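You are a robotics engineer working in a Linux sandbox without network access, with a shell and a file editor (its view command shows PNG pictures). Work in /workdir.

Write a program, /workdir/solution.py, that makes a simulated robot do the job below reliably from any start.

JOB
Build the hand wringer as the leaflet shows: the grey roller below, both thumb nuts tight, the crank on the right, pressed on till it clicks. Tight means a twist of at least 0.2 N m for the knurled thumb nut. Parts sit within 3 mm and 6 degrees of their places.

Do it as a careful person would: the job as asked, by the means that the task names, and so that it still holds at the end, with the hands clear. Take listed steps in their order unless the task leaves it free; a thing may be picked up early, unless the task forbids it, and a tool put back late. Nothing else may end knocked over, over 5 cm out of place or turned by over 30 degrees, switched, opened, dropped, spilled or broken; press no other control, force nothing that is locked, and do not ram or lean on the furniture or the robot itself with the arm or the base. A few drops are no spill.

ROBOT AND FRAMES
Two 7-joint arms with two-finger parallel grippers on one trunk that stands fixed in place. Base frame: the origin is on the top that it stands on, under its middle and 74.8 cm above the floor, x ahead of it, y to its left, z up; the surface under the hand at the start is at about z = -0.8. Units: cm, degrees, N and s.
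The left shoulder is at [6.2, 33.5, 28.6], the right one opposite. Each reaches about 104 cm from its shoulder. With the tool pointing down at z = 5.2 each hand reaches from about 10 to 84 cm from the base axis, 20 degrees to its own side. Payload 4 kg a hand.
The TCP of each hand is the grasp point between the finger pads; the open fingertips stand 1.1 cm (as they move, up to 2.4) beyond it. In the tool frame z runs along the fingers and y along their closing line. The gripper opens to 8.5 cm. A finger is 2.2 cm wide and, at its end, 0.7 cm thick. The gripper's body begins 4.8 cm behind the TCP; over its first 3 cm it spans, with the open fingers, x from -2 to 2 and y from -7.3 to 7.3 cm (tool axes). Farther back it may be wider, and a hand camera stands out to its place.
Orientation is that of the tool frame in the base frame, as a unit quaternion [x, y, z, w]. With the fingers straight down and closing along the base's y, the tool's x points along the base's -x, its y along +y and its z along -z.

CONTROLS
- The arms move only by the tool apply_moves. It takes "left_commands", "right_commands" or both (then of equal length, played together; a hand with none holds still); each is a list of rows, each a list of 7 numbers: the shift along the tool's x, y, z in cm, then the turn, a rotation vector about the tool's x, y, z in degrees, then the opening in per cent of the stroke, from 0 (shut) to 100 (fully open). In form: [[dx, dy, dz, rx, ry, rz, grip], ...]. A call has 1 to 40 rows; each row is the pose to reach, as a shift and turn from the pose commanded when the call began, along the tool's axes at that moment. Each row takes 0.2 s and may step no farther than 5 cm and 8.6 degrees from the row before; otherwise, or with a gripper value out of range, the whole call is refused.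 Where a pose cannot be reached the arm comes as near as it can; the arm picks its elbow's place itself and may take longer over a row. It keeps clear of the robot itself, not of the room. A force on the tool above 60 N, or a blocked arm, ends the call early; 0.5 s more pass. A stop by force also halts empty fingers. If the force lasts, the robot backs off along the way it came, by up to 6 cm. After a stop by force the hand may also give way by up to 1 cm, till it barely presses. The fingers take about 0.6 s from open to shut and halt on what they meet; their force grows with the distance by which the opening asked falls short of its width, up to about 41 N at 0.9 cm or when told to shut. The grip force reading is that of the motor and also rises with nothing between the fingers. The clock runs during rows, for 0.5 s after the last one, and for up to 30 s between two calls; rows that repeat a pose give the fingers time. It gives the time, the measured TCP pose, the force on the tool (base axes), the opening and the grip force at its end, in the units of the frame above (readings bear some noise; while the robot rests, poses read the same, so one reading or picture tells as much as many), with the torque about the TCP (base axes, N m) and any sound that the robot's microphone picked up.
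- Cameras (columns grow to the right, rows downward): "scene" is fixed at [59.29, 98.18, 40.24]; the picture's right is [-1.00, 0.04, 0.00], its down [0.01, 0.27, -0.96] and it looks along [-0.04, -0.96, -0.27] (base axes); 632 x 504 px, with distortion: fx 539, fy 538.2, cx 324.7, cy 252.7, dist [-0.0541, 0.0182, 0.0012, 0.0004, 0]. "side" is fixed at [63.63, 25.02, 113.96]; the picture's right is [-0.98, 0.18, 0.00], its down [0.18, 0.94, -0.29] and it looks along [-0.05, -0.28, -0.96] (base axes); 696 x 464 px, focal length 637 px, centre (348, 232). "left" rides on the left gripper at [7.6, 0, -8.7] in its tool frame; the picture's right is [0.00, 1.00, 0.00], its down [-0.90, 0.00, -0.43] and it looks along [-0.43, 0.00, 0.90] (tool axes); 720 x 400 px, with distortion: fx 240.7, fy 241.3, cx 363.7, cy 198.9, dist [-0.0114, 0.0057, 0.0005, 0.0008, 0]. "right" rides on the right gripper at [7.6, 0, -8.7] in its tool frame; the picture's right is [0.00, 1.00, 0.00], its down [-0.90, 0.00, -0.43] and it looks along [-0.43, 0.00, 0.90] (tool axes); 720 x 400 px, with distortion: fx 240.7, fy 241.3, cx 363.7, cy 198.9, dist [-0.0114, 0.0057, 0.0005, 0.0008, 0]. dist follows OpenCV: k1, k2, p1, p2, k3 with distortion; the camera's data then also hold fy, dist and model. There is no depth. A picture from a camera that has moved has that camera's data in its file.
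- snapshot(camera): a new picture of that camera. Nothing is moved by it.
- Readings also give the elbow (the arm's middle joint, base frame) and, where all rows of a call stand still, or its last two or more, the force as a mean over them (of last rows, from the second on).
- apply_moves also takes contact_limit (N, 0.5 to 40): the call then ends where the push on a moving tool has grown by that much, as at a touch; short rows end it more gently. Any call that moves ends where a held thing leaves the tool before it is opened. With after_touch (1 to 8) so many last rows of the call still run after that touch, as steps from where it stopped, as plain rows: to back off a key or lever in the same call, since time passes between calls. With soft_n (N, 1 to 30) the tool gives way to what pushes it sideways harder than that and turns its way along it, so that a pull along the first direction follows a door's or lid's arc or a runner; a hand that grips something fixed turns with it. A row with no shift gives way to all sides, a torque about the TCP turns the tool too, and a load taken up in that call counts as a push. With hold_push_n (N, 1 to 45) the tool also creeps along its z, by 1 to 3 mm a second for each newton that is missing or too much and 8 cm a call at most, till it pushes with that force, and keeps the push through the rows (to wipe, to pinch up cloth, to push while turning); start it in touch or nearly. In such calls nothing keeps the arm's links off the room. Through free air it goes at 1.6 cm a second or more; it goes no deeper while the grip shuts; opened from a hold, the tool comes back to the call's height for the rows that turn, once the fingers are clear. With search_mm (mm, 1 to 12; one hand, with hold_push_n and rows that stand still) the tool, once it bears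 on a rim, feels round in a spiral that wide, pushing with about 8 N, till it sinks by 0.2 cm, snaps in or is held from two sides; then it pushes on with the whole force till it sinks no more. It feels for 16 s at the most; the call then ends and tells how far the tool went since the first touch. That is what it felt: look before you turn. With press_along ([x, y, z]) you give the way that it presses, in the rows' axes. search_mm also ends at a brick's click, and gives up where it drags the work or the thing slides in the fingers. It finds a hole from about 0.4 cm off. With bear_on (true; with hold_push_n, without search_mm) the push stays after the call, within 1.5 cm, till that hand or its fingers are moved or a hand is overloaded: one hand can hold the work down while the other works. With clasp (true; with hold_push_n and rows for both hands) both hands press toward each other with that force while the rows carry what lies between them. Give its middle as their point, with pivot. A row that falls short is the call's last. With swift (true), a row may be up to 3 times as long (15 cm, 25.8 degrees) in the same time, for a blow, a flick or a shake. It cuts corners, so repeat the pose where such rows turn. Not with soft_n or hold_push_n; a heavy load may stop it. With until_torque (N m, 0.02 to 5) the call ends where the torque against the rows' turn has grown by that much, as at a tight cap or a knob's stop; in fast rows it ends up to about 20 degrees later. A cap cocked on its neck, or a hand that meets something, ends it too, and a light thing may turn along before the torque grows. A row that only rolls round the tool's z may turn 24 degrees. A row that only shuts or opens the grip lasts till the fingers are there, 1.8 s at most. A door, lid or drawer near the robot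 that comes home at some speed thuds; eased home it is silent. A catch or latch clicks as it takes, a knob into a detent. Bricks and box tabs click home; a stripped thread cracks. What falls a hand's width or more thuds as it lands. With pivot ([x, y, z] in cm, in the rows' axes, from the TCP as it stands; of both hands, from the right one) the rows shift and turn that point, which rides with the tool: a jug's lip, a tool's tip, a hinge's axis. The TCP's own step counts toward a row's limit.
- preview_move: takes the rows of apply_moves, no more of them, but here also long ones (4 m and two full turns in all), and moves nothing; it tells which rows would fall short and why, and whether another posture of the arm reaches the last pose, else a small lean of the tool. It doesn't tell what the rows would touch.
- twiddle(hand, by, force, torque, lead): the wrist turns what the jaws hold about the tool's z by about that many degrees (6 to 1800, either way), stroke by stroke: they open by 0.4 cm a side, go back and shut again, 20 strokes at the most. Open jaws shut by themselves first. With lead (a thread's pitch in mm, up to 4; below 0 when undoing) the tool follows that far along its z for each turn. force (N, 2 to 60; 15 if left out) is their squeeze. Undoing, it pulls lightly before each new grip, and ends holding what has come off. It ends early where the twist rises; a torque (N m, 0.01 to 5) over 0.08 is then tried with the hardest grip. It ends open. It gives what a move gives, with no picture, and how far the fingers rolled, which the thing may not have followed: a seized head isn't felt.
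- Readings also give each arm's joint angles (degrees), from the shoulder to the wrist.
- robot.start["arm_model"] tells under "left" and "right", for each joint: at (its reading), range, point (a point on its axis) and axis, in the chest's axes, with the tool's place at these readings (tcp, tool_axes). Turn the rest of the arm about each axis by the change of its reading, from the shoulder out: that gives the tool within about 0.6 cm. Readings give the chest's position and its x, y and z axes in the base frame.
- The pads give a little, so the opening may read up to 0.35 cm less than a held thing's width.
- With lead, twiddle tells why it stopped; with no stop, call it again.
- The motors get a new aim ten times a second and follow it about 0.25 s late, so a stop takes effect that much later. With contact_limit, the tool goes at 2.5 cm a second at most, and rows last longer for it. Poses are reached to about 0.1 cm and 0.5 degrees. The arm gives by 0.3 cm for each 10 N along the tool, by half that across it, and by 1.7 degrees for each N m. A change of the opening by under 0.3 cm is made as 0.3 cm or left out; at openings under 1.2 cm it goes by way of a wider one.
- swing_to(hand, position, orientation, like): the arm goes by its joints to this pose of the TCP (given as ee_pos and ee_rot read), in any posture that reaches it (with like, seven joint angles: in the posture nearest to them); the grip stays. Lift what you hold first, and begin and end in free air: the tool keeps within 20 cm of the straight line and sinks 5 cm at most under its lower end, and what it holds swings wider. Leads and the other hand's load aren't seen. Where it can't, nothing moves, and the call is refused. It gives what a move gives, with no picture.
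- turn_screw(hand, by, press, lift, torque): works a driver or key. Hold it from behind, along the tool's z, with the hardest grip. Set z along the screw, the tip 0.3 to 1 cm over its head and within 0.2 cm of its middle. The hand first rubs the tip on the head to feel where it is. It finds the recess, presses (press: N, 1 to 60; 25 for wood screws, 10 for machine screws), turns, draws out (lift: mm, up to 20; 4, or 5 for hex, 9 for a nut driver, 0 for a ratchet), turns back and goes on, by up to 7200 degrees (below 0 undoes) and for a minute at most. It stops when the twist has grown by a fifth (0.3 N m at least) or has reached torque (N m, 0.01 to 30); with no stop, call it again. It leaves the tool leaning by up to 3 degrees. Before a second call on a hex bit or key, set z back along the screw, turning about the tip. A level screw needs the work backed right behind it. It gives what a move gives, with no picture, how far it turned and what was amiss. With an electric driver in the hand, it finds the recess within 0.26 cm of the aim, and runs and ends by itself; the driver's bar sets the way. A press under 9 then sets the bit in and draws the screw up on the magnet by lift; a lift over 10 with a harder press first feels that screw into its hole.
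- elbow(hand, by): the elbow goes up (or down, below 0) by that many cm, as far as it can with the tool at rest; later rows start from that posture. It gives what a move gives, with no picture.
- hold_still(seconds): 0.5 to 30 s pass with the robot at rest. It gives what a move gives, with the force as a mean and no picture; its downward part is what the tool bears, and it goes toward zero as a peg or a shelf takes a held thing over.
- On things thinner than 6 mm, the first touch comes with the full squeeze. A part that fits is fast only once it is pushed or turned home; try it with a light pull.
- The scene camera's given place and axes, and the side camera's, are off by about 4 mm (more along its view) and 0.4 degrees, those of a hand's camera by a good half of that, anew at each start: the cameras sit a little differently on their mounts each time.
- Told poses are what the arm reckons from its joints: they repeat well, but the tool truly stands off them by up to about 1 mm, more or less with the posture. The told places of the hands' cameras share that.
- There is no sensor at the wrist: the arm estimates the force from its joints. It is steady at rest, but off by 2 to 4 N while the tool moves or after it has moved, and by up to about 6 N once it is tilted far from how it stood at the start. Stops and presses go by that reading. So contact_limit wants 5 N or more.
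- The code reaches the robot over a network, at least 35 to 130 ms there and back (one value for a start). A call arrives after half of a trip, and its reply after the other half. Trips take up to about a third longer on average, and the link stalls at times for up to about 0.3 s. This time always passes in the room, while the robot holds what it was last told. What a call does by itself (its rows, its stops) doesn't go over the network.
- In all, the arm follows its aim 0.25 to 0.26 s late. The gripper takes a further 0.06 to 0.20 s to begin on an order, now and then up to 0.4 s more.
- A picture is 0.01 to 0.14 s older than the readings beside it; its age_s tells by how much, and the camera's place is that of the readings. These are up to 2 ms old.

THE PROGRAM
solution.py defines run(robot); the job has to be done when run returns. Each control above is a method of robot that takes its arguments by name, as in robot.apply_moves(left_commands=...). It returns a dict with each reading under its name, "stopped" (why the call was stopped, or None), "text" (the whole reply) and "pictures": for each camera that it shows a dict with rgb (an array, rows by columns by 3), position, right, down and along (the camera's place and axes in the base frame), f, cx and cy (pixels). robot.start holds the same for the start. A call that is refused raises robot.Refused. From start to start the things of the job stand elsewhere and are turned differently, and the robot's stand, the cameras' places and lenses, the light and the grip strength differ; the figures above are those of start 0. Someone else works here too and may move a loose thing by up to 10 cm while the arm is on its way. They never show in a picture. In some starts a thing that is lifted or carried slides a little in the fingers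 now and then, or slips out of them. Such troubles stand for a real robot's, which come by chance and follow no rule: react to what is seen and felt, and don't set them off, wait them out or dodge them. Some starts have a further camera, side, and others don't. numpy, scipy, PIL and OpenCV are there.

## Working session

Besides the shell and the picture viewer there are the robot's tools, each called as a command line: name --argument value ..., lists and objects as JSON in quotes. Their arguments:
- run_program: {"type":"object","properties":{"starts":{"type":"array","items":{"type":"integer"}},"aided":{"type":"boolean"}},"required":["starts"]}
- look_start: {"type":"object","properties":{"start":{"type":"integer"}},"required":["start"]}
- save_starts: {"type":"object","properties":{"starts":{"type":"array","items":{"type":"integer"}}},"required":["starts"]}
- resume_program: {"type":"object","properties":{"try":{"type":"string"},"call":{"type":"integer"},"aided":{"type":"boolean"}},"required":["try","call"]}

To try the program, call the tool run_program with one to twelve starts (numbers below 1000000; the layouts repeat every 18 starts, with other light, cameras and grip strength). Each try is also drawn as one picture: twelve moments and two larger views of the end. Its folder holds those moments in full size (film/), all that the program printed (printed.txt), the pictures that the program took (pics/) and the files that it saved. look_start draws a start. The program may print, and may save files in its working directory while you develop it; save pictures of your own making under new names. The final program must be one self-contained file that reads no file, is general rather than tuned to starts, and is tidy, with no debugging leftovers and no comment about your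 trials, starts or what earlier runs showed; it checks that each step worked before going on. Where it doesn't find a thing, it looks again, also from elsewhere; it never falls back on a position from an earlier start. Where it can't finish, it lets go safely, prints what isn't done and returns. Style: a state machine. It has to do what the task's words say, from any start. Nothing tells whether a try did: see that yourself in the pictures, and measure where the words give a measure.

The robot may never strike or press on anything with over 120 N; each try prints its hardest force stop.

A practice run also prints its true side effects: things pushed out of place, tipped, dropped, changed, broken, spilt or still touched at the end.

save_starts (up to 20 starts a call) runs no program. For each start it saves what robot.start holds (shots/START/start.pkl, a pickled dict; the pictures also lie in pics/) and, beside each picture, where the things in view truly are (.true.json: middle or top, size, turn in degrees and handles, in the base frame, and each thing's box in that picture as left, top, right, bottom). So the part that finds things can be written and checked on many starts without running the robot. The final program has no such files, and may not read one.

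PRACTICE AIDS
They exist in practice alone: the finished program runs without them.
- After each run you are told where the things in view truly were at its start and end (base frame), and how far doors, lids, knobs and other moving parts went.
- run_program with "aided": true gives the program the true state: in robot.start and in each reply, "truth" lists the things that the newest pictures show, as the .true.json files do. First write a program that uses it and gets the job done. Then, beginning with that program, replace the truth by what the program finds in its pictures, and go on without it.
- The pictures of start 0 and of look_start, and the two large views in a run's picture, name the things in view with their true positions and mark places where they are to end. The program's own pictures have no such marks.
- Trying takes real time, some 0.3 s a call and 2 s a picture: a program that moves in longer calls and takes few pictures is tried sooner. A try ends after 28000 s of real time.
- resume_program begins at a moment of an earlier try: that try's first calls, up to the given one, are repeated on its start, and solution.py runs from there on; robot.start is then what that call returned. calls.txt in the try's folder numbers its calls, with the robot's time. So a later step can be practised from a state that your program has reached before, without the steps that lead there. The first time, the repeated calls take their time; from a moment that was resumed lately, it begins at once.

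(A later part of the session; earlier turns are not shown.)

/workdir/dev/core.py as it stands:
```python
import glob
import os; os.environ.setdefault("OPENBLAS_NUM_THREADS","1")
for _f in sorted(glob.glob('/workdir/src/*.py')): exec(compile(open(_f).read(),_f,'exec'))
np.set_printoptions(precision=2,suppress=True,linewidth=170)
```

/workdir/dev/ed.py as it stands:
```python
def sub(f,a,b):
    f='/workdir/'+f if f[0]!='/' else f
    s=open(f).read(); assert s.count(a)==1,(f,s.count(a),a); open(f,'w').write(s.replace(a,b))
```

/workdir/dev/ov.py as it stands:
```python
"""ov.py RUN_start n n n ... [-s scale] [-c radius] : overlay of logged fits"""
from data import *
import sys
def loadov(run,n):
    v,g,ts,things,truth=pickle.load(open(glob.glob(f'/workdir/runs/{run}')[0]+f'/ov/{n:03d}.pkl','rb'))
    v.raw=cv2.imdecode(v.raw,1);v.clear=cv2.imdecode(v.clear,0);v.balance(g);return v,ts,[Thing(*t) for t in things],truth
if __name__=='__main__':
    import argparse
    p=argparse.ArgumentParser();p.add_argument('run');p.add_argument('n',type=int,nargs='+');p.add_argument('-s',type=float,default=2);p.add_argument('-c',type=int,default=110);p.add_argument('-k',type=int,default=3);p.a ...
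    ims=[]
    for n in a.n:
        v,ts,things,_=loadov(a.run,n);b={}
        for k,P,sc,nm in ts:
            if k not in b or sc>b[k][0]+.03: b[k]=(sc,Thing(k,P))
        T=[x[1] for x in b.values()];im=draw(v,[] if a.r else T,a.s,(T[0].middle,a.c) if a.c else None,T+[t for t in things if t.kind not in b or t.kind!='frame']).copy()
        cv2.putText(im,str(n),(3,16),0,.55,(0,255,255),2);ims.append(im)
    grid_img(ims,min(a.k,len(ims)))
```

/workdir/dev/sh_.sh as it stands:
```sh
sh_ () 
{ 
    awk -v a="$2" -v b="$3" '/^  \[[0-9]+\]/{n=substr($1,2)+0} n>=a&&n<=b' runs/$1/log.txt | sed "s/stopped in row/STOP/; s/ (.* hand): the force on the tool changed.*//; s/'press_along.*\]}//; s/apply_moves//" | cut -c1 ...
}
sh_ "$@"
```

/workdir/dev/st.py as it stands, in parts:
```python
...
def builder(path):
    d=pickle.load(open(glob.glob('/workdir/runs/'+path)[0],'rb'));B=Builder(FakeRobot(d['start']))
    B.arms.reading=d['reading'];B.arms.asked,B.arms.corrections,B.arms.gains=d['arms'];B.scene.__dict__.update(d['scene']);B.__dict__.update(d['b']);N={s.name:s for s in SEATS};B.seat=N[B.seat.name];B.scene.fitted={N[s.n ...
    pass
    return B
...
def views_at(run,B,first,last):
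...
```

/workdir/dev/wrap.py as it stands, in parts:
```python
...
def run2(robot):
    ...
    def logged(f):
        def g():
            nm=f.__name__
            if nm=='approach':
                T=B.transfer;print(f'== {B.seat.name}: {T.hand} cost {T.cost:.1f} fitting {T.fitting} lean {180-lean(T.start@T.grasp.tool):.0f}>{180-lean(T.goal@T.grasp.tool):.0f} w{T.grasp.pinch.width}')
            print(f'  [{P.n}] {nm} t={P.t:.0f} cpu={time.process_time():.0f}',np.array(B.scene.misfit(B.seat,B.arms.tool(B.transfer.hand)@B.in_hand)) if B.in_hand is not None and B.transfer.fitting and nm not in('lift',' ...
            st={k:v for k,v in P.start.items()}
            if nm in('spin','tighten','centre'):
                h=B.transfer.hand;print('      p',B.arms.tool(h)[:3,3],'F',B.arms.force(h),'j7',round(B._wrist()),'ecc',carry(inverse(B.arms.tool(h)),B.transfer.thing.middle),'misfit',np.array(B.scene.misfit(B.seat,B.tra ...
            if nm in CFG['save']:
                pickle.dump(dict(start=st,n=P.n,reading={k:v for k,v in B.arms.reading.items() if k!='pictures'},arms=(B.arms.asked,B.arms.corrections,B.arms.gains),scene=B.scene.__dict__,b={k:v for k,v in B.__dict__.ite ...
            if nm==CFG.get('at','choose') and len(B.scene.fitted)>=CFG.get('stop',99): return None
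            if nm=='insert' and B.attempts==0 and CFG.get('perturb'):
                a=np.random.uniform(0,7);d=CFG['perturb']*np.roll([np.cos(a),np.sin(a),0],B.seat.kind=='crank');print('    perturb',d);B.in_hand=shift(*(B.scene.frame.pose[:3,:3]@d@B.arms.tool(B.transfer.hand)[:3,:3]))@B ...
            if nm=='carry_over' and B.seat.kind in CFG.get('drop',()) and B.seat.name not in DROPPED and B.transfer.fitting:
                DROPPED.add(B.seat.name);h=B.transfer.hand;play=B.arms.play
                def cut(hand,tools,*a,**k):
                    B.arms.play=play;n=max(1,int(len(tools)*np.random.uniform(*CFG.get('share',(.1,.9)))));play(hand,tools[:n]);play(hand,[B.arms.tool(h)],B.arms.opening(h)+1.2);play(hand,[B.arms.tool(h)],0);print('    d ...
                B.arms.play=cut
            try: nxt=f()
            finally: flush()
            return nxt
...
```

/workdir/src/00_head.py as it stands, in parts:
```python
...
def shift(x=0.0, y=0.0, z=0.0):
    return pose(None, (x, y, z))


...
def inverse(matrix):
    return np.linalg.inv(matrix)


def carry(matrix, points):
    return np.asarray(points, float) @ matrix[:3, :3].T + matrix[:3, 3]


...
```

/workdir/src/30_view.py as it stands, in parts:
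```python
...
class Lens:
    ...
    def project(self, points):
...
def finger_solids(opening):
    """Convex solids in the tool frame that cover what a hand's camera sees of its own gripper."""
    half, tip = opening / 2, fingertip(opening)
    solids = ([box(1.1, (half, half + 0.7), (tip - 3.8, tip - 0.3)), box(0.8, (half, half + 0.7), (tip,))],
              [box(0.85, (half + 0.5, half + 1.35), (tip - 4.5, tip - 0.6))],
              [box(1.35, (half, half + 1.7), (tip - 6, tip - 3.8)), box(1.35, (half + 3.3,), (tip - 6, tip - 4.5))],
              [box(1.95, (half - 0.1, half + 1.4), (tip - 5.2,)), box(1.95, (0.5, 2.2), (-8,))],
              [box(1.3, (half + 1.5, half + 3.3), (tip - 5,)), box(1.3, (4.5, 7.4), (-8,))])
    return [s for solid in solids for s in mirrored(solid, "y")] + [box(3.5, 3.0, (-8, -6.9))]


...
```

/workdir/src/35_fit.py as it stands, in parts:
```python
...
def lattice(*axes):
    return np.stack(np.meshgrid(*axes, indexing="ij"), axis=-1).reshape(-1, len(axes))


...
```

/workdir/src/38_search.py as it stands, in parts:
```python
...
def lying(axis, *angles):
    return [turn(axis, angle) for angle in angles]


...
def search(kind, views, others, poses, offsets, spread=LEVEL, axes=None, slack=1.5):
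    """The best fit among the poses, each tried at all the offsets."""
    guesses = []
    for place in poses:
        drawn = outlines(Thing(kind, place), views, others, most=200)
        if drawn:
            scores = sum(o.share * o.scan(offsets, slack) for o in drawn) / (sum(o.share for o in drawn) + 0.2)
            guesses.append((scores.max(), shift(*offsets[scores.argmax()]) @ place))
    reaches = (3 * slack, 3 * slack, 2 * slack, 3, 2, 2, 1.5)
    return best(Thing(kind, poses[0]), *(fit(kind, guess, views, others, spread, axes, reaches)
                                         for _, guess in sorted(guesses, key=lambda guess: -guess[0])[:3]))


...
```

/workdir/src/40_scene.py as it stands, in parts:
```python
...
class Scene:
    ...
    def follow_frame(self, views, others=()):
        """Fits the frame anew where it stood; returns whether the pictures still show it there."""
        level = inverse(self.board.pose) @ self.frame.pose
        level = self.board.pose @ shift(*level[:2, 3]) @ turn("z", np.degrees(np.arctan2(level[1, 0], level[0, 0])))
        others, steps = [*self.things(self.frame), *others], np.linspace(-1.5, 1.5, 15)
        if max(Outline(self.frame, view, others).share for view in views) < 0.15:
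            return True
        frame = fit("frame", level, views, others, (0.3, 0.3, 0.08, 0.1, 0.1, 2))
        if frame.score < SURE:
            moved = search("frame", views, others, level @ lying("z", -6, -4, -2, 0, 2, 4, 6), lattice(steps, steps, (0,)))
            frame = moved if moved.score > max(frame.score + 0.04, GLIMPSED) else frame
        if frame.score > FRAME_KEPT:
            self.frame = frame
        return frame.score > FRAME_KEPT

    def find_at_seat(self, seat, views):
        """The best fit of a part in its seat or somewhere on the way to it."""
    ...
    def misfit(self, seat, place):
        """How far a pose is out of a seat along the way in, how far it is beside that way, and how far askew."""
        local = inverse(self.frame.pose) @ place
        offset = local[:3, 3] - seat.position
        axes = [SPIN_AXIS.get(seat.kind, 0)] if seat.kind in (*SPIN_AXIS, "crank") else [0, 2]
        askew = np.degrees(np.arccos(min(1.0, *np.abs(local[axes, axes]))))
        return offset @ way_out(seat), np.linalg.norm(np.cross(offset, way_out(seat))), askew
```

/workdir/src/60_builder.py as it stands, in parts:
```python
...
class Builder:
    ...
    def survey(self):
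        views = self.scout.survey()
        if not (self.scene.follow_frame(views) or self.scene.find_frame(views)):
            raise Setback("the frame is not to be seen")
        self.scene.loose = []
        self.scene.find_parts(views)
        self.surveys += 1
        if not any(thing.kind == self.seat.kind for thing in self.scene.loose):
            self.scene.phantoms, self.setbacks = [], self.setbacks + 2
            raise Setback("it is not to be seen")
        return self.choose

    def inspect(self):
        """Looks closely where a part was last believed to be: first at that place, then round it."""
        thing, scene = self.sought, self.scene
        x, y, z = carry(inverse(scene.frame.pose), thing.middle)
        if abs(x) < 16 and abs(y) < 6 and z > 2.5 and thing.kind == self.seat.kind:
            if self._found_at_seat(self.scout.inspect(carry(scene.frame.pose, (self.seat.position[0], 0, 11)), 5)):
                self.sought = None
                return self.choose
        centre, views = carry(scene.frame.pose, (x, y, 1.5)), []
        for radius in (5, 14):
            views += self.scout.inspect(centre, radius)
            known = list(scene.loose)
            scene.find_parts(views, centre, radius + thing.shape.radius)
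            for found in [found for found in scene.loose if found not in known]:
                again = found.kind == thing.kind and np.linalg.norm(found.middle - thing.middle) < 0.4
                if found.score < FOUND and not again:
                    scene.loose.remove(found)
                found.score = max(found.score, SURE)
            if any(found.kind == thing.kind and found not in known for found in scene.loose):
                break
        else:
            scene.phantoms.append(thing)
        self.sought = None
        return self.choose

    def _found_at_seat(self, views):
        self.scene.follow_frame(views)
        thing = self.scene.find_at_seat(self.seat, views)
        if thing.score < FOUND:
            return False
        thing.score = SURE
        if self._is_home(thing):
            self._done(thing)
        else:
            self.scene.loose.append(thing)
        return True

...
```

```bash
cd /workdir/dev; cat > t.py <<'EOF'
from ed import sub
sub('src/30_view.py','+ [box(3.5, 3.0, (-8, -6.9))]','+ [box(3.5, 3.0, (-8, -6.2))]')
sub('src/38_search.py','''            guesses.append((scores.max(), shift(*offsets[scores.argmax()]) @ place))
''','''            while scores.max() > -9 and len(guesses) < 3 * (index + 1):
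                peak = offsets[scores.argmax()]
                guesses.append((scores.max(), shift(*peak) @ place))
                scores[np.linalg.norm(offsets - peak, axis=1) < (0.25 if len(poses) == 1 else np.inf)] = -9
''')
EOF
cat > t.py <<'EOF'
from ed import sub
sub('src/30_view.py','+ [box(3.5, 3.0, (-8, -6.9))]','+ [box(3.5, 3.0, (-8, -6.2))]')
sub('src/38_search.py','''            guesses.append((scores.max(), shift(*offsets[scores.argmax()]) @ place))
''','''            for _ in range(3 if len(poses) == 1 < len(offsets) else 1):
                peak = offsets[scores.argmax()]
                guesses.append((scores.max(), shift(*peak) @ place))
                scores -= np.linalg.norm(offsets - peak, axis=1) < 0.25
''')
from ov import *
v,ts,things,truth=loadov('037_start116',60)
print(v.project(carry(v.tool,[(3.5,0,-6.2),(3.5,0,-6.9)])))
k,P=ts[0][:2];steps=np.linspace(-1,1,15)
for d in (-.6,-.4,-.2,0,.2):
  for slack in (2,1.5,1):
    s=search(k,[v],[x for x in things if x.kind!=k],[P@shift(d)],lattice(steps,steps,(0,)),(0.5, 0.5, 0.05, 2, 2, 10),slack=slack);print(d,slack,round(s.score,2),(inverse(P)@s.pose)[:3,3])
EOF
python3 t.py
```

```text
[[352.61 346.  ]
 [350.54 396.34]]
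-0.6 2 0.85 [-0.31 -0.    0.04]
-0.6 1.5 0.82 [-0.33 -0.    0.05]
-0.6 1 0.82 [-0.33 -0.    0.05]
-0.4 2 0.82 [-0.34 -0.    0.04]
-0.4 1.5 0.82 [-0.35 -0.    0.04]
-0.4 1 0.82 [-0.35 -0.    0.04]
-0.2 2 0.82 [-0.34 -0.    0.04]
-0.2 1.5 0.82 [-0.34 -0.    0.04]
-0.2 1 0.82 [-0.34 -0.    0.04]
0 2 0.85 [-0.3  -0.    0.04]
0 1.5 0.82 [-0.33 -0.    0.04]
0 1 0.84 [-0.32 -0.    0.04]
0.2 2 0.82 [-0.35 -0.    0.03]
0.2 1.5 0.82 [-0.35 -0.    0.03]
0.2 1 0.82 [-0.35 -0.    0.03]
```

```bash
cd /workdir/dev; cat > t.py <<'EOF'
from ed import sub
sub('src/40_scene.py','''        if frame.score < SURE:
            moved = search("frame", views, others, level @ lying("z", -6, -4, -2, 0, 2, 4, 6), lattice(steps, steps, (0,)))
            frame = moved if moved.score > max(frame.score + 0.04, GLIMPSED) else frame
''','''        for reach, enough in ((1, SURE), (3, GLIMPSED)):
            if frame.score < enough:
                moved = search("frame", views, others, level @ lying("z", *range(-6 * reach, 6 * reach + 1, 2)),
                               reach * lattice(steps, steps, (0,)), slack=1.5 * reach)
                frame = moved if moved.score > max(frame.score + 0.04, GLIMPSED) else frame
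''')
f='src/60_builder.py'
sub(f,'''        if abs(x) < 16 and abs(y) < 6 and z > 2.5 and thing.kind == self.seat.kind:
            if self._found_at_seat(self.scout.inspect(carry(scene.frame.pose, (self.seat.position[0], 0, 11)), 5)):
                self.sought = None
                return self.choose
''','''        if abs(x) < 16 and abs(y) < 6 and z > 2.5 and thing.kind == self.seat.kind and self._found_at_seat():
            self.sought = None
            return self.choose
''')
sub(f,'''    def _found_at_seat(self, views):
''','''    def _found_at_seat(self):
        views = self.scout.inspect(carry(self.scene.frame.pose, (self.seat.position[0], 0, 11)), 5)
''')
sub(f,'''        if not any(thing.kind == self.seat.kind for thing in self.scene.loose):
''','''        if not (any(thing.kind == self.seat.kind for thing in self.scene.loose) or self._found_at_seat()):
''')
from st import *
B=builder('037_start112/st221_inspect.pkl'); vs=views_at('037_start112',B,222,241)[:2]
S=B.scene;print(S.follow_frame(vs),S.frame.score,S.frame.middle);t=S.find_at_seat(B.seat,vs);print(t.score,t.middle,S.misfit(B.seat,t.pose))
EOF
python3 t.py
```

```text
True 0.6080590028773573 [46.97  0.26  8.36]
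0.7102654091449098 [41.91  8.69 16.57] (np.float64(0.45846267470688673), np.float64(0.19699476784132003), np.float64(1.4077030468996523))
```

run_program --starts '[117,118,119,120,121,122,123,124,125]' --aided true

```text
start 117: the program ran to its end; ended at 416 s after 183 calls; force stops 0; side effects: pb nut1 is still touched; picture: runs/041_start117/film.png
truly, at the start (base frame, cm): bearing liner middle [94.0, 20.2, 0.8], turned -87.0 degrees; pressure block middle [64.6, 20.0, 3.0], turned 71.0 degrees; wringer spring middle [31.9, 6.4, 1.6], turned 157.0 degrees; bearing liner middle [71.1, 15.2, 4.6], turned 12.0 degrees; pressure block middle [21.1, 6.5, 3.0], turned -105.0 degrees; wringer spring middle [17.7, 18.6, 1.6], turned 70.0 degrees; grey roller middle [73.9, 24.3, 2.5], turned 82.0 degrees; yellow roller middle [28.4, 31.1, 2.5], turned 82.0 degrees; top bar middle [88.3, 6.4, 1.5], turned 151.0 degrees; knurled thumb nut middle [58.5, 30.3, 1.4], turned -131.0 degrees; knurled thumb nut middle [47.8, 32.9, 1.4], turned -108.0 degrees; wringer crank middle [22.6, 13.6, 1.6], turned 55.0 degrees; hand wringer leaflet middle [39.8, -12.8, 12.9], turned 179.0 degrees; wringer frame middle [48.7, 14.5, 8.4], turned 172.0 degrees; wringer board middle [49.3, 18.4, 1.1], turned 172.0 degrees
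truly, at the end (base frame, cm): bearing liner middle [39.3, 15.9, 6.8], turned 172.0 degrees; pressure block middle [58.1, 13.1, 11.6], turned 172.0 degrees; wringer spring middle [58.1, 13.2, 13.3], turned 37.0 degrees; bearing liner middle [58.1, 13.1, 6.8], turned -8.0 degrees; pressure block middle [39.3, 15.9, 11.6], turned 172.0 degrees; wringer spring middle [39.4, 15.9, 13.4], turned -112.0 degrees; grey roller middle [48.7, 14.5, 4.5], turned 82.0 degrees; yellow roller middle [47.7, 14.6, 8.5], turned 82.0 degrees; top bar middle [48.6, 14.4, 15.8], turned 171.0 degrees; knurled thumb nut middle [58.5, 30.3, 1.4], turned -131.0 degrees; knurled thumb nut middle [57.8, 11.2, 16.8], turned -38.0 degrees; wringer crank middle [22.6, 13.6, 1.6], turned 55.0 degrees; wringer frame middle [48.7, 14.5, 8.4], turned 172.0 degrees; wringer board middle [49.3, 18.4, 1.1], turned 172.0 degrees; hand wringer leaflet middle [39.8, -12.8, 12.9], turned 179.0 degrees
Traceback (most recent call last):
AttributeError: 'Builder' object has no attribute '_wrist'. Did you mean: '_twist'?

start 118: the program ran to its end; ended at 553 s after 221 calls; force stops 0; side effects: pb nut0 is still touched; picture: runs/041_start118/film.png
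truly, at the start (base frame, cm): bearing liner middle [76.7, -15.9, 4.9], turned -43.0 degrees; pressure block middle [57.3, -6.4, 3.3], turned -43.0 degrees; wringer spring middle [28.8, 20.7, 1.9], turned 105.0 degrees; bearing liner middle [79.9, -22.2, 1.6], turned -113.0 degrees; pressure block middle [18.4, 8.1, 3.3], turned -75.0 degrees; wringer spring middle [24.1, 4.0, 1.9], turned 160.0 degrees; grey roller middle [70.8, -2.9, 2.8], turned 52.0 degrees; yellow roller middle [34.6, 25.6, 2.8], turned 52.0 degrees; top bar middle [61.5, -18.3, 2.0], turned 139.0 degrees; knurled thumb nut middle [58.0, 7.5, 1.6], turned 104.0 degrees; knurled thumb nut middle [49.3, 18.0, 1.6], turned 75.0 degrees; wringer crank middle [19.9, 18.1, 1.9], turned 132.0 degrees; hand wringer leaflet middle [36.3, -26.2, 13.2], turned 138.0 degrees; wringer frame middle [44.0, 1.1, 8.6], turned 142.0 degrees; wringer board middle [46.5, 4.2, 1.4], turned 142.0 degrees
truly, at the end (base frame, cm): bearing liner middle [51.1, -5.6, 7.1], turned -40.0 degrees; pressure block middle [36.6, 6.8, 11.8], turned 140.0 degrees; wringer spring middle [36.7, 6.9, 13.6], turned 52.0 degrees; bearing liner middle [36.6, 6.8, 7.1], turned 140.0 degrees; pressure block middle [51.2, -5.5, 11.8], turned 140.0 degrees; wringer spring middle [51.1, -5.5, 13.6], turned 113.0 degrees; grey roller middle [44.0, 0.6, 4.8], turned 50.0 degrees; yellow roller middle [43.0, 1.3, 8.7], turned 50.0 degrees; top bar middle [43.9, 0.7, 16.0], turned 140.0 degrees; knurled thumb nut middle [49.8, -7.0, 17.1], turned 164.0 degrees; knurled thumb nut middle [49.3, 18.0, 1.6], turned 75.0 degrees; wringer crank middle [20.0, 18.1, 1.9], turned 131.0 degrees; wringer frame middle [43.8, 0.6, 8.6], turned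 140.0 degrees; wringer board middle [46.5, 4.2, 1.4], turned 142.0 degrees; hand wringer leaflet middle [36.3, -26.2, 13.2], turned 138.0 degrees
left liner: it jams 11.7 cm short of its seat
Traceback (most recent call last):
AttributeError: 'Builder' object has no attribute '_wrist'. Did you mean: '_twist'?

start 119: the program ran to its end; ended at 484 s after 194 calls; force stops 0; side effects: pb nut1 is still touched; picture: runs/041_start119/film.png
truly, at the start (base frame, cm): bearing liner middle [60.7, -31.0, 1.1], turned -4.0 degrees; pressure block middle [70.1, 10.1, 3.4], turned 152.0 degrees; wringer spring middle [46.3, 43.3, 2.0], turned -31.0 degrees; bearing liner middle [56.8, -12.9, 5.0], turned 88.0 degrees; pressure block middle [61.5, 32.3, 3.4], turned 21.0 degrees; wringer spring middle [61.1, 27.8, 2.0], turned -175.0 degrees; grey roller middle [66.8, -11.8, 2.9], turned -2.0 degrees; yellow roller middle [68.8, 34.1, 2.9], turned -2.0 degrees; top bar middle [46.6, -13.5, 2.1], turned 94.0 degrees; knurled thumb nut middle [73.1, 4.8, 1.7], turned 77.0 degrees; knurled thumb nut middle [73.2, 16.8, 1.7], turned 41.0 degrees; wringer crank middle [50.8, 39.1, 2.0], turned -73.0 degrees; canning lid middle [32.5, -56.4, 21.1], turned 168.0 degrees; hand wringer leaflet middle [26.0, 7.8, 13.2], turned 95.0 degrees; new plum jam jar middle [32.5, -56.4, 15.6], turned 168.0 degrees; wringer frame middle [54.4, 12.2, 8.7], turned 88.0 degrees
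truly, at the end (base frame, cm): bearing liner middle [54.8, 21.7, 7.1], turned 88.0 degrees; pressure block middle [54.0, 2.7, 11.9], turned -92.0 degrees; wringer spring middle [54.0, 2.7, 13.7], turned -106.0 degrees; bearing liner middle [54.0, 2.7, 7.1], turned -92.0 degrees; pressure block middle [54.8, 21.7, 11.9], turned -92.0 degrees; wringer spring middle [54.8, 21.7, 13.7], turned 96.0 degrees; grey roller middle [54.4, 12.2, 4.8], turned 178.0 degrees; yellow roller middle [54.4, 13.2, 8.8], turned -2.0 degrees; top bar middle [54.4, 12.3, 16.1], turned 88.0 degrees; knurled thumb nut middle [73.1, 4.8, 1.7], turned 77.0 degrees; knurled thumb nut middle [52.0, 2.8, 17.1], turned 161.0 degrees; wringer crank middle [50.8, 39.1, 2.0], turned -73.0 degrees; wringer frame middle [54.4, 12.2, 8.7], turned 88.0 degrees; canning lid middle [22.5, -56.0, 21.1], turned 168.0 degrees; wringer board middle [58.4, 12.0, 1.5], turned 88.0 degrees; canning lid middle [32.5, -56.4, 21.1], turned 168.0 degrees
Traceback (most recent call last):
AttributeError: 'Builder' object has no attribute '_wrist'. Did you mean: '_twist'?

start 120: the program ran to its end; ended at 437 s after 179 calls; force stops 0; side effects: pb nut1 is still touched; picture: runs/041_start120/film.png
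truly, at the start (base frame, cm): bearing liner middle [90.9, 21.9, 0.9], turned 2.0 degrees; pressure block middle [64.3, 41.3, 1.5], turned -16.0 degrees; wringer spring middle [33.3, 22.2, 1.7], turned 89.0 degrees; bearing liner middle [75.4, 24.8, 4.7], turned 3.0 degrees; pressure block middle [18.4, 10.8, 3.1], turned -104.0 degrees; wringer spring middle [32.4, 17.4, 1.7], turned -143.0 degrees; grey roller middle [72.8, 32.2, 2.6], turned 89.0 degrees; yellow roller middle [26.7, 32.6, 2.6], turned 89.0 degrees; top bar middle [78.9, 14.4, 1.8], turned 7.0 degrees; knurled thumb nut middle [52.0, 34.2, 1.5], turned -80.0 degrees; knurled thumb nut middle [43.9, 32.0, 1.5], turned -152.0 degrees; wringer crank middle [18.3, 23.7, 1.7], turned 115.0 degrees; hand wringer leaflet middle [54.6, -8.5, 13.0], turned -170.0 degrees; wringer frame middle [49.1, 19.0, 8.5], turned 179.0 degrees; wringer board middle [49.2, 23.0, 1.2], turned 179.0 degrees
truly, at the end (base frame, cm): bearing liner middle [39.7, 19.0, 6.9], turned 180.0 degrees; pressure block middle [39.7, 19.1, 11.7], turned 180.0 degrees; wringer spring middle [39.7, 19.1, 13.4], turned 179.0 degrees; bearing liner middle [58.7, 18.8, 6.9], turned 0.0 degrees; pressure block middle [58.7, 18.9, 11.7], turned 0.0 degrees; wringer spring middle [58.7, 19.1, 13.4], turned 68.0 degrees; grey roller middle [49.3, 19.0, 4.6], turned 90.0 degrees; yellow roller middle [48.2, 18.9, 8.6], turned 90.0 degrees; top bar middle [49.3, 18.9, 15.9], turned 0.0 degrees; knurled thumb nut middle [52.0, 34.2, 1.5], turned -80.0 degrees; knurled thumb nut middle [58.7, 16.9, 16.9], turned -60.0 degrees; wringer crank middle [18.3, 23.7, 1.7], turned 115.0 degrees; wringer frame middle [49.2, 19.0, 8.5], turned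 180.0 degrees; wringer board middle [49.2, 23.0, 1.2], turned 179.0 degrees; hand wringer leaflet middle [54.6, -8.5, 13.0], turned -170.0 degrees
Traceback (most recent call last):
AttributeError: 'Builder' object has no attribute '_wrist'. Did you mean: '_twist'?

start 121: the program ran to its end; ended at 602 s after 245 calls; force stops 0; side effects: pb nut0 is still touched; picture: runs/041_start121/film.png
truly, at the start (base frame, cm): bearing liner middle [67.0, -19.3, 4.7], turned 88.0 degrees; pressure block middle [65.3, -11.9, 2.3], turned -54.0 degrees; wringer spring middle [13.5, 5.2, 1.7], turned 58.0 degrees; bearing liner middle [84.5, -22.2, 0.8], turned 149.0 degrees; pressure block middle [15.6, -0.3, 3.1], turned -149.0 degrees; wringer spring middle [33.9, 8.9, 1.7], turned -25.0 degrees; grey roller middle [70.6, -8.1, 2.6], turned 58.0 degrees; yellow roller middle [31.7, 16.5, 2.6], turned 58.0 degrees; top bar middle [64.3, -32.5, 1.8], turned -33.0 degrees; knurled thumb nut middle [59.2, 4.8, 1.4], turned -129.0 degrees; knurled thumb nut middle [49.1, 12.9, 1.4], turned -172.0 degrees; wringer crank middle [25.8, 10.0, 1.7], turned 70.0 degrees; wringer frame middle [43.6, -7.0, 8.4], turned 148.0 degrees; hand wringer leaflet middle [20.0, -22.7, 12.9], turned 148.0 degrees; wringer board middle [45.7, -3.6, 1.2], turned 148.0 degrees
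truly, at the end (base frame, cm): bearing liner middle [51.7, -12.0, 6.9], turned -32.0 degrees; pressure block middle [35.6, -1.8, 11.6], turned 148.0 degrees; wringer spring middle [51.7, -12.0, 13.4], turned 148.0 degrees; bearing liner middle [35.6, -1.9, 6.9], turned -32.0 degrees; pressure block middle [51.6, -12.0, 11.6], turned 148.0 degrees; wringer spring middle [35.6, -1.8, 13.4], turned 49.0 degrees; grey roller middle [43.6, -6.9, 4.5], turned -122.0 degrees; yellow roller middle [42.7, -6.4, 8.5], turned 58.0 degrees; top bar middle [43.6, -6.9, 15.8], turned 148.0 degrees; knurled thumb nut middle [50.6, -13.7, 16.9], turned -168.0 degrees; knurled thumb nut middle [49.1, 12.9, 1.4], turned -172.0 degrees; wringer crank middle [25.8, 10.0, 1.7], turned 70.0 degrees; wringer frame middle [43.6, -6.9, 8.4], turned 148.0 degrees; wringer board middle [45.7, -3.6, 1.2], turned 148.0 degrees; hand wringer leaflet middle [20.0, -22.7, 12.9], turned 148.0 degrees
right pressure block: it slipped out of the fingers
left thumb nut: it slipped out of the fingers
Traceback (most recent call last):
AttributeError: 'Builder' object has no attribute '_wrist'. Did you mean: '_twist'?

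start 122: the program ran to its end; ended at 512 s after 201 calls; force stops 0; side effects: pb nut1 is still touched; picture: runs/041_start122/film.png
truly, at the start (base frame, cm): bearing liner middle [53.9, -17.1, 4.8], turned 85.0 degrees; pressure block middle [66.0, 4.9, 3.2], turned -115.0 degrees; wringer spring middle [41.9, 46.6, 0.8], turned -97.0 degrees; bearing liner middle [56.6, -28.9, 1.5], turned -166.0 degrees; pressure block middle [49.8, 48.9, 3.2], turned -103.0 degrees; wringer spring middle [45.6, 42.1, 1.8], turned -101.0 degrees; grey roller middle [64.6, -9.5, 2.7], turned -5.0 degrees; yellow roller middle [68.9, 36.3, 2.7], turned -5.0 degrees; top bar middle [45.4, -18.7, 1.9], turned -93.0 degrees; knurled thumb nut middle [74.5, 10.7, 0.9], turned 92.0 degrees; knurled thumb nut middle [67.9, 13.9, 1.6], turned -95.0 degrees; wringer crank middle [58.5, 48.3, 1.8], turned 3.0 degrees; hand wringer leaflet middle [26.7, 12.6, 13.1], turned 85.0 degrees; wringer frame middle [53.4, 15.1, 8.6], turned 85.0 degrees; wringer board middle [57.4, 14.7, 1.3], turned 85.0 degrees; canning lid middle [27.9, -52.3, 20.9], turned 165.0 degrees
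truly, at the end (base frame, cm): bearing liner middle [52.6, 5.7, 7.0], turned 84.0 degrees; pressure block middle [52.6, 5.6, 11.8], turned -96.0 degrees; wringer spring middle [54.6, 24.5, 13.6], turned -65.0 degrees; bearing liner middle [54.5, 24.5, 7.0], turned -96.0 degrees; pressure block middle [54.5, 24.5, 11.8], turned 84.0 degrees; wringer spring middle [52.6, 5.6, 13.6], turned 95.0 degrees; grey roller middle [53.6, 15.1, 4.7], turned -6.0 degrees; yellow roller middle [53.6, 16.1, 8.7], turned -6.0 degrees; top bar middle [53.5, 15.2, 16.0], turned -96.0 degrees; knurled thumb nut middle [74.5, 10.7, 0.9], turned 92.0 degrees; knurled thumb nut middle [50.6, 5.9, 17.0], turned 114.0 degrees; wringer crank middle [58.5, 48.3, 1.8], turned 3.0 degrees; wringer frame middle [53.5, 15.1, 8.6], turned 84.0 degrees; canning lid middle [18.0, -51.3, 20.9], turned 165.0 degrees; canning lid middle [27.9, -52.3, 20.9], turned 165.0 degrees; wringer board middle [57.4, 14.7, 1.3], turned 85.0 degrees
truly, parts that move: jar sealer head slides from 0 (shut) to 36 (open) mm: 0.2 at the start, 0.2 to 0.2 on the way, 0.2 at the end
Traceback (most recent call last):
AttributeError: 'Builder' object has no attribute '_wrist'. Did you mean: '_twist'?

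start 123: the program ran to its end; ended at 707 s after 254 calls; force stops 0; side effects: pb nut1 is still touched; picture: runs/041_start123/film.png
truly, at the start (base frame, cm): bearing liner middle [57.8, 1.1, 5.0], turned 39.0 degrees; pressure block middle [58.2, 23.9, 2.5], turned 143.0 degrees; wringer spring middle [27.2, 21.9, 2.0], turned 56.0 degrees; bearing liner middle [73.3, 12.2, 5.0], turned -88.0 degrees; pressure block middle [28.6, 26.8, 3.4], turned 167.0 degrees; wringer spring middle [27.1, 17.2, 2.0], turned -65.0 degrees; grey roller middle [71.8, 6.3, 2.9], turned 57.0 degrees; yellow roller middle [33.1, 31.1, 2.9], turned 57.0 degrees; top bar middle [63.9, -6.8, 2.1], turned 70.0 degrees; knurled thumb nut middle [56.6, 15.3, 1.7], turned 73.0 degrees; knurled thumb nut middle [50.2, 26.7, 1.7], turned 4.0 degrees; wringer crank middle [15.8, 20.2, 2.0], turned -48.0 degrees; hand wringer leaflet middle [31.7, -16.6, 13.2], turned 155.0 degrees; wringer frame middle [44.8, 7.7, 8.7], turned 147.0 degrees; wringer board middle [47.0, 11.0, 1.5], turned 147.0 degrees
truly, at the end (base frame, cm): bearing liner middle [52.9, 2.5, 7.2], turned 147.0 degrees; pressure block middle [52.8, 2.6, 11.9], turned 147.0 degrees; wringer spring middle [36.8, 12.8, 13.7], turned -37.0 degrees; bearing liner middle [36.8, 12.8, 7.2], turned 147.0 degrees; pressure block middle [36.9, 12.8, 11.9], turned 147.0 degrees; wringer spring middle [52.9, 2.6, 13.7], turned 26.0 degrees; grey roller middle [44.9, 7.7, 4.8], turned 57.0 degrees; yellow roller middle [44.0, 8.2, 8.8], turned 58.0 degrees; top bar middle [44.8, 7.7, 16.1], turned -32.0 degrees; knurled thumb nut middle [56.6, 15.3, 1.7], turned 73.0 degrees; knurled thumb nut middle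 [51.8, 0.9, 17.2], turned 127.0 degrees; wringer crank middle [15.8, 20.2, 2.0], turned -48.0 degrees; wringer frame middle [44.8, 7.7, 8.7], turned 147.0 degrees; wringer board middle [47.0, 11.0, 1.5], turned 147.0 degrees; hand wringer leaflet middle [31.7, -16.6, 13.2], turned 155.0 degrees; orange t-shirt middle [10.3, -58.6, 3.2], its own corners (two of the hem, then the upper outer ends) [[10.1, -60.6, 2.1], [11.7, -59.2, 0.1], [6.3, -53.8, 0.1], [20.4, -62.2, 0.7]], the middle of its top edge [14.0, -53.6, 0.1], 19% lying open
right liner: it touched something over its seat
top bar: the left arm fell short by 19.4 cm: stopped in row 5 (left hand): the held thing left the tool; the commanded pose is now the measured one
top bar: the fingers did not close on it as expected
Traceback (most recent call last):
AttributeError: 'Builder' object has no attribute '_wrist'. Did you mean: '_twist'?

start 124: the program ran to its end; ended at 382 s after 180 calls; force stops 0; side effects: pb nut1 is still touched; picture: runs/041_start124/film.png
truly, at the start (base frame, cm): bearing liner middle [66.7, -14.1, 4.0], turned -82.0 degrees; pressure block middle [59.4, -13.4, 2.4], turned 168.0 degrees; wringer spring middle [27.0, 21.3, 1.0], turned -150.0 degrees; bearing liner middle [72.6, -23.5, 4.0], turned 39.0 degrees; pressure block middle [25.9, 5.1, 2.4], turned 11.0 degrees; wringer spring middle [13.7, 5.7, 1.0], turned 160.0 degrees; grey roller middle [70.0, -4.5, 1.9], turned 54.0 degrees; yellow roller middle [32.9, 22.7, 1.9], turned 54.0 degrees; top bar middle [48.0, -18.3, 1.1], turned -33.0 degrees; knurled thumb nut middle [64.0, 6.2, 0.8], turned -42.0 degrees; knurled thumb nut middle [55.6, 6.0, 0.8], turned -137.0 degrees; wringer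 crank middle [20.3, 13.9, 1.0], turned -105.0 degrees; wringer frame middle [43.1, -1.5, 7.7], turned 144.0 degrees; wringer board middle [45.5, 1.8, 0.5], turned 144.0 degrees; hand wringer leaflet middle [22.0, -20.8, 12.3], turned 152.0 degrees
truly, at the end (base frame, cm): bearing liner middle [35.4, 4.2, 6.2], turned -36.0 degrees; pressure block middle [50.8, -7.1, 11.0], turned -36.0 degrees; wringer spring middle [35.4, 4.1, 12.7], turned -166.0 degrees; bearing liner middle [50.8, -7.1, 6.2], turned -36.0 degrees; pressure block middle [35.4, 4.1, 11.0], turned -36.0 degrees; wringer spring middle [50.8, -7.1, 12.7], turned 69.0 degrees; grey roller middle [43.1, -1.6, 3.9], turned 54.0 degrees; yellow roller middle [42.3, -0.8, 7.9], turned 54.0 degrees; top bar middle [43.2, -1.4, 15.1], turned -36.0 degrees; knurled thumb nut middle [64.0, 6.2, 0.8], turned -42.0 degrees; knurled thumb nut middle [49.7, -8.6, 16.2], turned -82.0 degrees; wringer crank middle [20.3, 13.9, 1.0], turned -105.0 degrees; wringer frame middle [43.1, -1.5, 7.7], turned 144.0 degrees; wringer board middle [45.5, 1.8, 0.5], turned 144.0 degrees; hand wringer leaflet middle [22.0, -20.8, 12.3], turned 152.0 degrees
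left liner: it slipped out of the fingers
top bar: it slipped out of the fingers
Traceback (most recent call last):
AttributeError: 'Builder' object has no attribute '_wrist'. Did you mean: '_twist'?

start 125: the program ran to its end; ended at 400 s after 166 calls; force stops 0; side effects: pb nut0 is still touched; picture: runs/041_start125/film.png
truly, at the start (base frame, cm): bearing liner middle [61.7, -4.5, 4.8], turned -38.0 degrees; pressure block middle [53.4, -16.0, 3.2], turned 24.0 degrees; wringer spring middle [55.5, 27.0, 1.8], turned -33.0 degrees; bearing liner middle [73.6, 9.5, 4.8], turned -71.0 degrees; pressure block middle [59.6, 32.1, 3.2], turned 24.0 degrees; wringer spring middle [48.0, 29.1, 1.8], turned -68.0 degrees; grey roller middle [65.9, -13.8, 2.7], turned -7.0 degrees; yellow roller middle [71.3, 31.9, 2.7], turned -7.0 degrees; top bar middle [36.2, -13.3, 1.6], turned 176.0 degrees; knurled thumb nut middle [67.0, 4.5, 1.5], turned 45.0 degrees; knurled thumb nut middle [76.1, 20.4, 1.5], turned -5.0 degrees; wringer crank middle [55.2, 47.2, 1.8], turned -141.0 degrees; hand wringer leaflet middle [29.3, 24.6, 13.1], turned 76.0 degrees; wringer frame middle [55.3, 11.1, 8.5], turned 83.0 degrees; wringer board middle [59.3, 10.7, 1.3], turned 83.0 degrees; canning lid middle [28.2, -55.6, 20.9], turned 163.0 degrees
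truly, at the end (base frame, cm): bearing liner middle [54.2, 1.7, 7.0], turned -97.0 degrees; pressure block middle [56.5, 20.5, 11.7], turned 83.0 degrees; wringer spring middle [56.6, 20.6, 13.5], turned 177.0 degrees; bearing liner middle [56.4, 20.5, 7.0], turned -97.0 degrees; pressure block middle [54.2, 1.6, 11.7], turned 83.0 degrees; wringer spring middle [54.4, 1.7, 13.5], turned -68.0 degrees; grey roller middle [55.4, 11.1, 4.7], turned 173.0 degrees; yellow roller middle [55.4, 12.1, 8.6], turned -7.0 degrees; top bar middle [55.3, 11.0, 15.9], turned 83.0 degrees; knurled thumb nut middle [52.2, 1.9, 17.0], turned 68.0 degrees; knurled thumb nut middle [76.1, 20.4, 1.5], turned -5.0 degrees; wringer crank middle [55.2, 47.2, 1.8], turned -142.0 degrees; wringer frame middle [55.3, 11.1, 8.5], turned 83.0 degrees; canning lid middle [18.2, -54.4, 20.9], turned 163.0 degrees; wringer board middle [59.3, 10.7, 1.3], turned 83.0 degrees; canning lid middle [28.2, -55.6, 20.9], turned 163.0 degrees
Traceback (most recent call last):
AttributeError: 'Builder' object has no attribute '_wrist'. Did you mean: '_twist'?
```

```bash
cd /workdir; python3 dev/sum.py 41 | sed 's/ |[a-z]*[A-Z][a-z]* / /g; s/ |[a-z]*[A-Z][a-z]* / /g'
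```

```text
041_start117 L9 t=416 cpu=68 insp@32 |rLin(park)x2 insp@71 |rpBlo |ltNut feel@179 [Traceback (most recent call last):] ['Builder' object has no attribute '_wrist'. Did you mean: '_twist'?]
041_start118 L10 t=553 cpu=96 feel@28 feel@30 feel@32 feel@36 [it jams 11.7 cm short of its seat] reco@36 repl@37 |rLin(park) insp@81 |rpBlo(park) insp@167 feel@217 [Traceback (most recent call last):] ['Builder' object has no attribute '_wrist'. Did you mean: '_twist'?]
041_start119 L11 t=484 cpu=89 insp@18 |rLin(park)x2 |lpBlo |rpBlo(park) |tBar feel@190 [Traceback (most recent call last):] ['Builder' object has no attribute '_wrist'. Did you mean: '_twist'?]
041_start120 L12 t=437 cpu=69 insp@32 |rLin(park)x2 |lpBlo |tBar feel@175 [Traceback (most recent call last):] ['Builder' object has no attribute '_wrist'. Did you mean: '_twist'?]
041_start121 L13 t=602 cpu=117 insp@18 insp@22 feel@36 |rLin(park)x2 |lpBlo |rpBlo(park) [it slipped out of the fingers] reco@133 insp@135 |rpBlo(park) repl@146 |rpBlo(park) |tBar [it slipped out of the fingers] reco@224 insp@226 feel@241 [Traceback (most recent call last):] ['Builder' object has no attribute '_wrist'. Did you mean: '_twist'?]
041_start122 L14 t=512 cpu=115 insp@18 insp@22 insp@27 insp@45 |rLin(park) |lpBlo |rSpr(park) repl@171 feel@176 feel@180 feel@197 [Traceback (most recent call last):] ['Builder' object has no attribute '_wrist'. Did you mean: '_twist'?]
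041_start123 L15 t=707 cpu=323 insp@18 surv@31 insp@48 insp@52 insp@56 insp@74 |rLin(park) [it touched something over its seat] reco@97 repl@98 |rpBlo [the left arm fell short by 19.4 cm: stopped in row 5 (left hand): the ] reco@192 insp@194 [the fingers did not close on it as expected] reco@203 insp@206 |tBar(park) insp@222 feel@250 [Traceback (most recent call last):] ['Builder' object has no attribute '_wrist'. Did you mean: '_twist'?]
041_start124 L16 t=382 cpu=42 [it slipped out of the fingers] reco@23 insp@25 insp@55 |rpBlo [it slipped out of the fingers] reco@146 insp@148 feel@176 [Traceback (most recent call last):] ['Builder' object has no attribute '_wrist'. Did you mean: '_twist'?]
041_start125 L17 t=400 cpu=50 insp@18 insp@22 |yRol |rSpr feel@145 feel@162 [Traceback (most recent call last):] ['Builder' object has no attribute '_wrist'. Did you mean: '_twist'?]
```

```bash
cd /workdir; sed -i "s/round(B._wrist())/B.arms.joints(h)[[0,6]]/" dev/wrap.py; bash dev/sh_.sh 041_start118 18 62 | grep -v "identify" | head -75
```

```text
  [18] choose t=34 cpu=25 
== left liner: right cost 2.2 fitting True lean 15>15 w2.3
  [18] approach t=34 cpu=33 
    search liner 0.78 err[-0.03 -0.02  0.05] tilt0/0 yaw0.1
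  [20] grip t=67 cpu=33 
      #21  right {'contact_limit': 8.0} F[0.1, -0.6, 2.3] M[-0.03, 0.08, 0.08] o4.32 p[76.43, -16.3, 9.27] 
  [22] lift t=72 cpu=33 
  [23] carry_over t=73 cpu=33 
    search liner 0.75 err[ 0.02 -0.07  0.08] tilt1/1 yaw-0.1
    search liner 0.76 err[-0.   -0.09  0.1 ] tilt1/1 yaw0.0
    fit frame 0.65 d[ 0.05 -0.04 -0.04][0.  0.  0.5] err[ 0.09 -0.01  0.04] tilt0/0 yaw0.4
    search frame 0.66 err[ 0.05 -0.11  0.07] tilt0/0 yaw-0.1
  [25] align t=76 cpu=33 [15.82  0.1   1.16]
      #26  right {'contact_limit': 8.0} F[0.3, -0.4, 2.2] M[0.15, 0.0, 0.03] o2.32 p[51.29, -5.06, 23.59] 
    search liner 0.73 err[ 0.01 -0.01  0.1 ] tilt0/0 yaw0.2
    search liner 0.74 err[0.03 0.03 0.06] tilt2/0 yaw0.2
    fit frame 0.64 d[-0.06  0.06 -0.03][0.  0.  0.1] err[0.03 0.06 0.06] tilt0/0 yaw0.5
    search frame 0.64 err[0.03 0.05 0.07] tilt0/0 yaw0.4
  [27] insert t=78 cpu=34 [12.22  0.09  0.26]
      #28  right {'contact_limit': 8.0} F[0.0, -2.3, 2.6] M[0.05, 0.28, -0.03] o2.32 p[51.18, -5.0, 23.11] STOP 8
  [28] feel t=81 cpu=34 [11.74  0.07  0.52]
      #29  right {'hold_push_n': 8.0, 'search_mm': 4,  F[-1.7, -2.7, 0.3] M[0.21, -0.13, 0.16] o2.28 p[51.06, -5.16, 15.06] the right tool went since the first touch: [-0.12, -0.19, -8.05]
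  [29] insert t=89 cpu=34 [3.71 0.16 1.08]
      #30  right {'contact_limit': 8.0} F[0.4, -1.1, 3.7] M[0.02, 0.16, 0.07] o2.28 p[51.08, -5.12, 11.88] STOP 10
  [30] feel t=92 cpu=34 [0.52 0.1  0.41]
      #31  right {'hold_push_n': 8.0, 'search_mm': 4,  F[-3.3, -7.4, 4.1] M[0.14, 0.01, -0.26] o2.28 p[51.01, -5.45, 11.88] the right tool went since the first touch: [-0.1, -0.32, 0.0] | ST
  [31] insert t=98 cpu=34 [0.52 0.03 0.5 ]
      #32  right {'contact_limit': 8.0} F[0.4, -2.5, 1.2] M[0.22, 0.06, -0.21] o2.32 p[51.02, -5.45, 11.88] STOP 5
  [32] feel t=99 cpu=34 [0.52 0.04 0.41]
      #33  right {'hold_push_n': 8.0, 'search_mm': 4,  F[0.7, -1.9, 10.6] M[0.14, 0.21, 0.0] o2.28 p[50.65, -5.94, 11.85] the right tool went since the first touch: [-0.38, -0.5, -0.03]
    search liner 0.77 err[-0.03 -0.07  0.06] tilt0/0 yaw0.5
    search liner 0.76 err[-0.09 -0.13  0.12] tilt0/0 yaw0.6
    fit frame 0.58 d[-0.08 -0.39  0.  ][ 0.   0.  -1.5] err[0.16 0.16 0.09] tilt0/0 yaw0.9
    search frame 0.65 err[0.11 0.06 0.08] tilt0/0 yaw0.3
  [35] insert t=118 cpu=34 [11.68  0.36  1.84]
      #36  right {'contact_limit': 8.0} F[0.5, -2.6, 1.1] M[0.19, 0.03, 0.02] o2.28 p[50.84, -5.82, 23.01] STOP 5
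  [36] feel t=120 cpu=34 [11.65  0.13  0.59]
left liner: it jams 11.7 cm short of its seat
  [36] recover t=120 cpu=34 [11.65  0.13  0.59]
  [37] replan t=122 cpu=34 [15.64  0.03  0.41]
  [37] carry_over t=122 cpu=42 
    search liner 0.79 err[ 0.04 -0.03  0.07] tilt0/0 yaw0.1
    search liner 0.79 err[ 0.04 -0.03  0.07] tilt0/0 yaw0.2
  [39] set_down t=132 cpu=42 
      #40  right {'contact_limit': 5} F[-0.1, -0.6, 2.6] M[-0.02, -0.23, 0.05] o2.28 p[69.5, -14.08, 9.28] STOP 11
    search liner 0.77 err[ 0.1  -0.04  0.02] tilt0/0 yaw0.2
  [43] choose t=138 cpu=42 
== left liner: right cost 1.3 fitting True lean 0>0 w2.3
  [43] approach t=138 cpu=50 
    search liner 0.76 err[-0.    0.03  0.05] tilt0/0 yaw0.4
  [45] grip t=150 cpu=50 
      #46  right {'contact_limit': 8.0} F[-0.5, 0.0, 1.3] M[0.0, -0.06, 0.02] o4.32 p[69.33, -13.5, 9.36] 
  [47] lift t=155 cpu=50 
  [48] carry_over t=156 cpu=50 
    search liner 0.70 err[-0.03  0.06  0.05] tilt1/0 yaw-0.6
    search liner 0.71 err[-0.02  0.08 -0.18] tilt1/0 yaw-0.5
    fit frame 0.73 d[ 0.03  0.02 -0.02][ 0.1 -0.1 -0.5] err[0.13 0.09 0.06] tilt0/0 yaw-0.2
  [50] align t=159 cpu=50 [15.56  0.11  0.84]
      #51  right {'contact_limit': 8.0} F[-2.1, -0.2, 1.2] M[-0.11, -0.53, 0.03] o2.28 p[51.23, -5.5, 23.74] 
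    search liner 0.71 err[0.04 0.04 0.04] tilt0/0 yaw0.0
    search liner 0.70 err[ 0.03  0.01 -0.23] tilt1/0 yaw0.1
    fit frame 0.72 d[-0.    0.   -0.04][ 0.  -0.   0.1] err[0.13 0.1  0.04] tilt0/0 yaw-0.1
  [52] insert t=161 cpu=51 [12.27  0.07  0.27]
      #53  right {'contact_limit': 8.0} F[-2.8, -1.0, 1.3] M[-0.01, -0.48, 0.08] o2.28 p[51.16, -5.52, 11.55] STOP 39
  [53] release t=170 cpu=51 [0.08 0.08 0.4 ]
    search liner 0.51 err[ 0.07  0.13 -0.02] tilt1/0 yaw-0.6
    search liner 0.56 err[0.21 0.28 0.64] tilt1/0 yaw-0.2
  [56] choose t=173 cpu=51 
== right liner: right cost 12.3 fitting False lean 15>15 w2.3
  [56] approach t=173 cpu=59 
    search liner 0.92 err[-0.07  0.02  0.09] tilt90/90 yaw-0.2
  [58] grip t=185 cpu=59 
      #59  right {'contact_limit': 8.0} F[-1.4, -2.0, 2.9] M[0.39, -0.07, 0.06] o4.32 p[82.0, -23.01, 3.22] 
  [60] lift t=189 cpu=59 
  [61] carry_over t=191 cpu=59 
```

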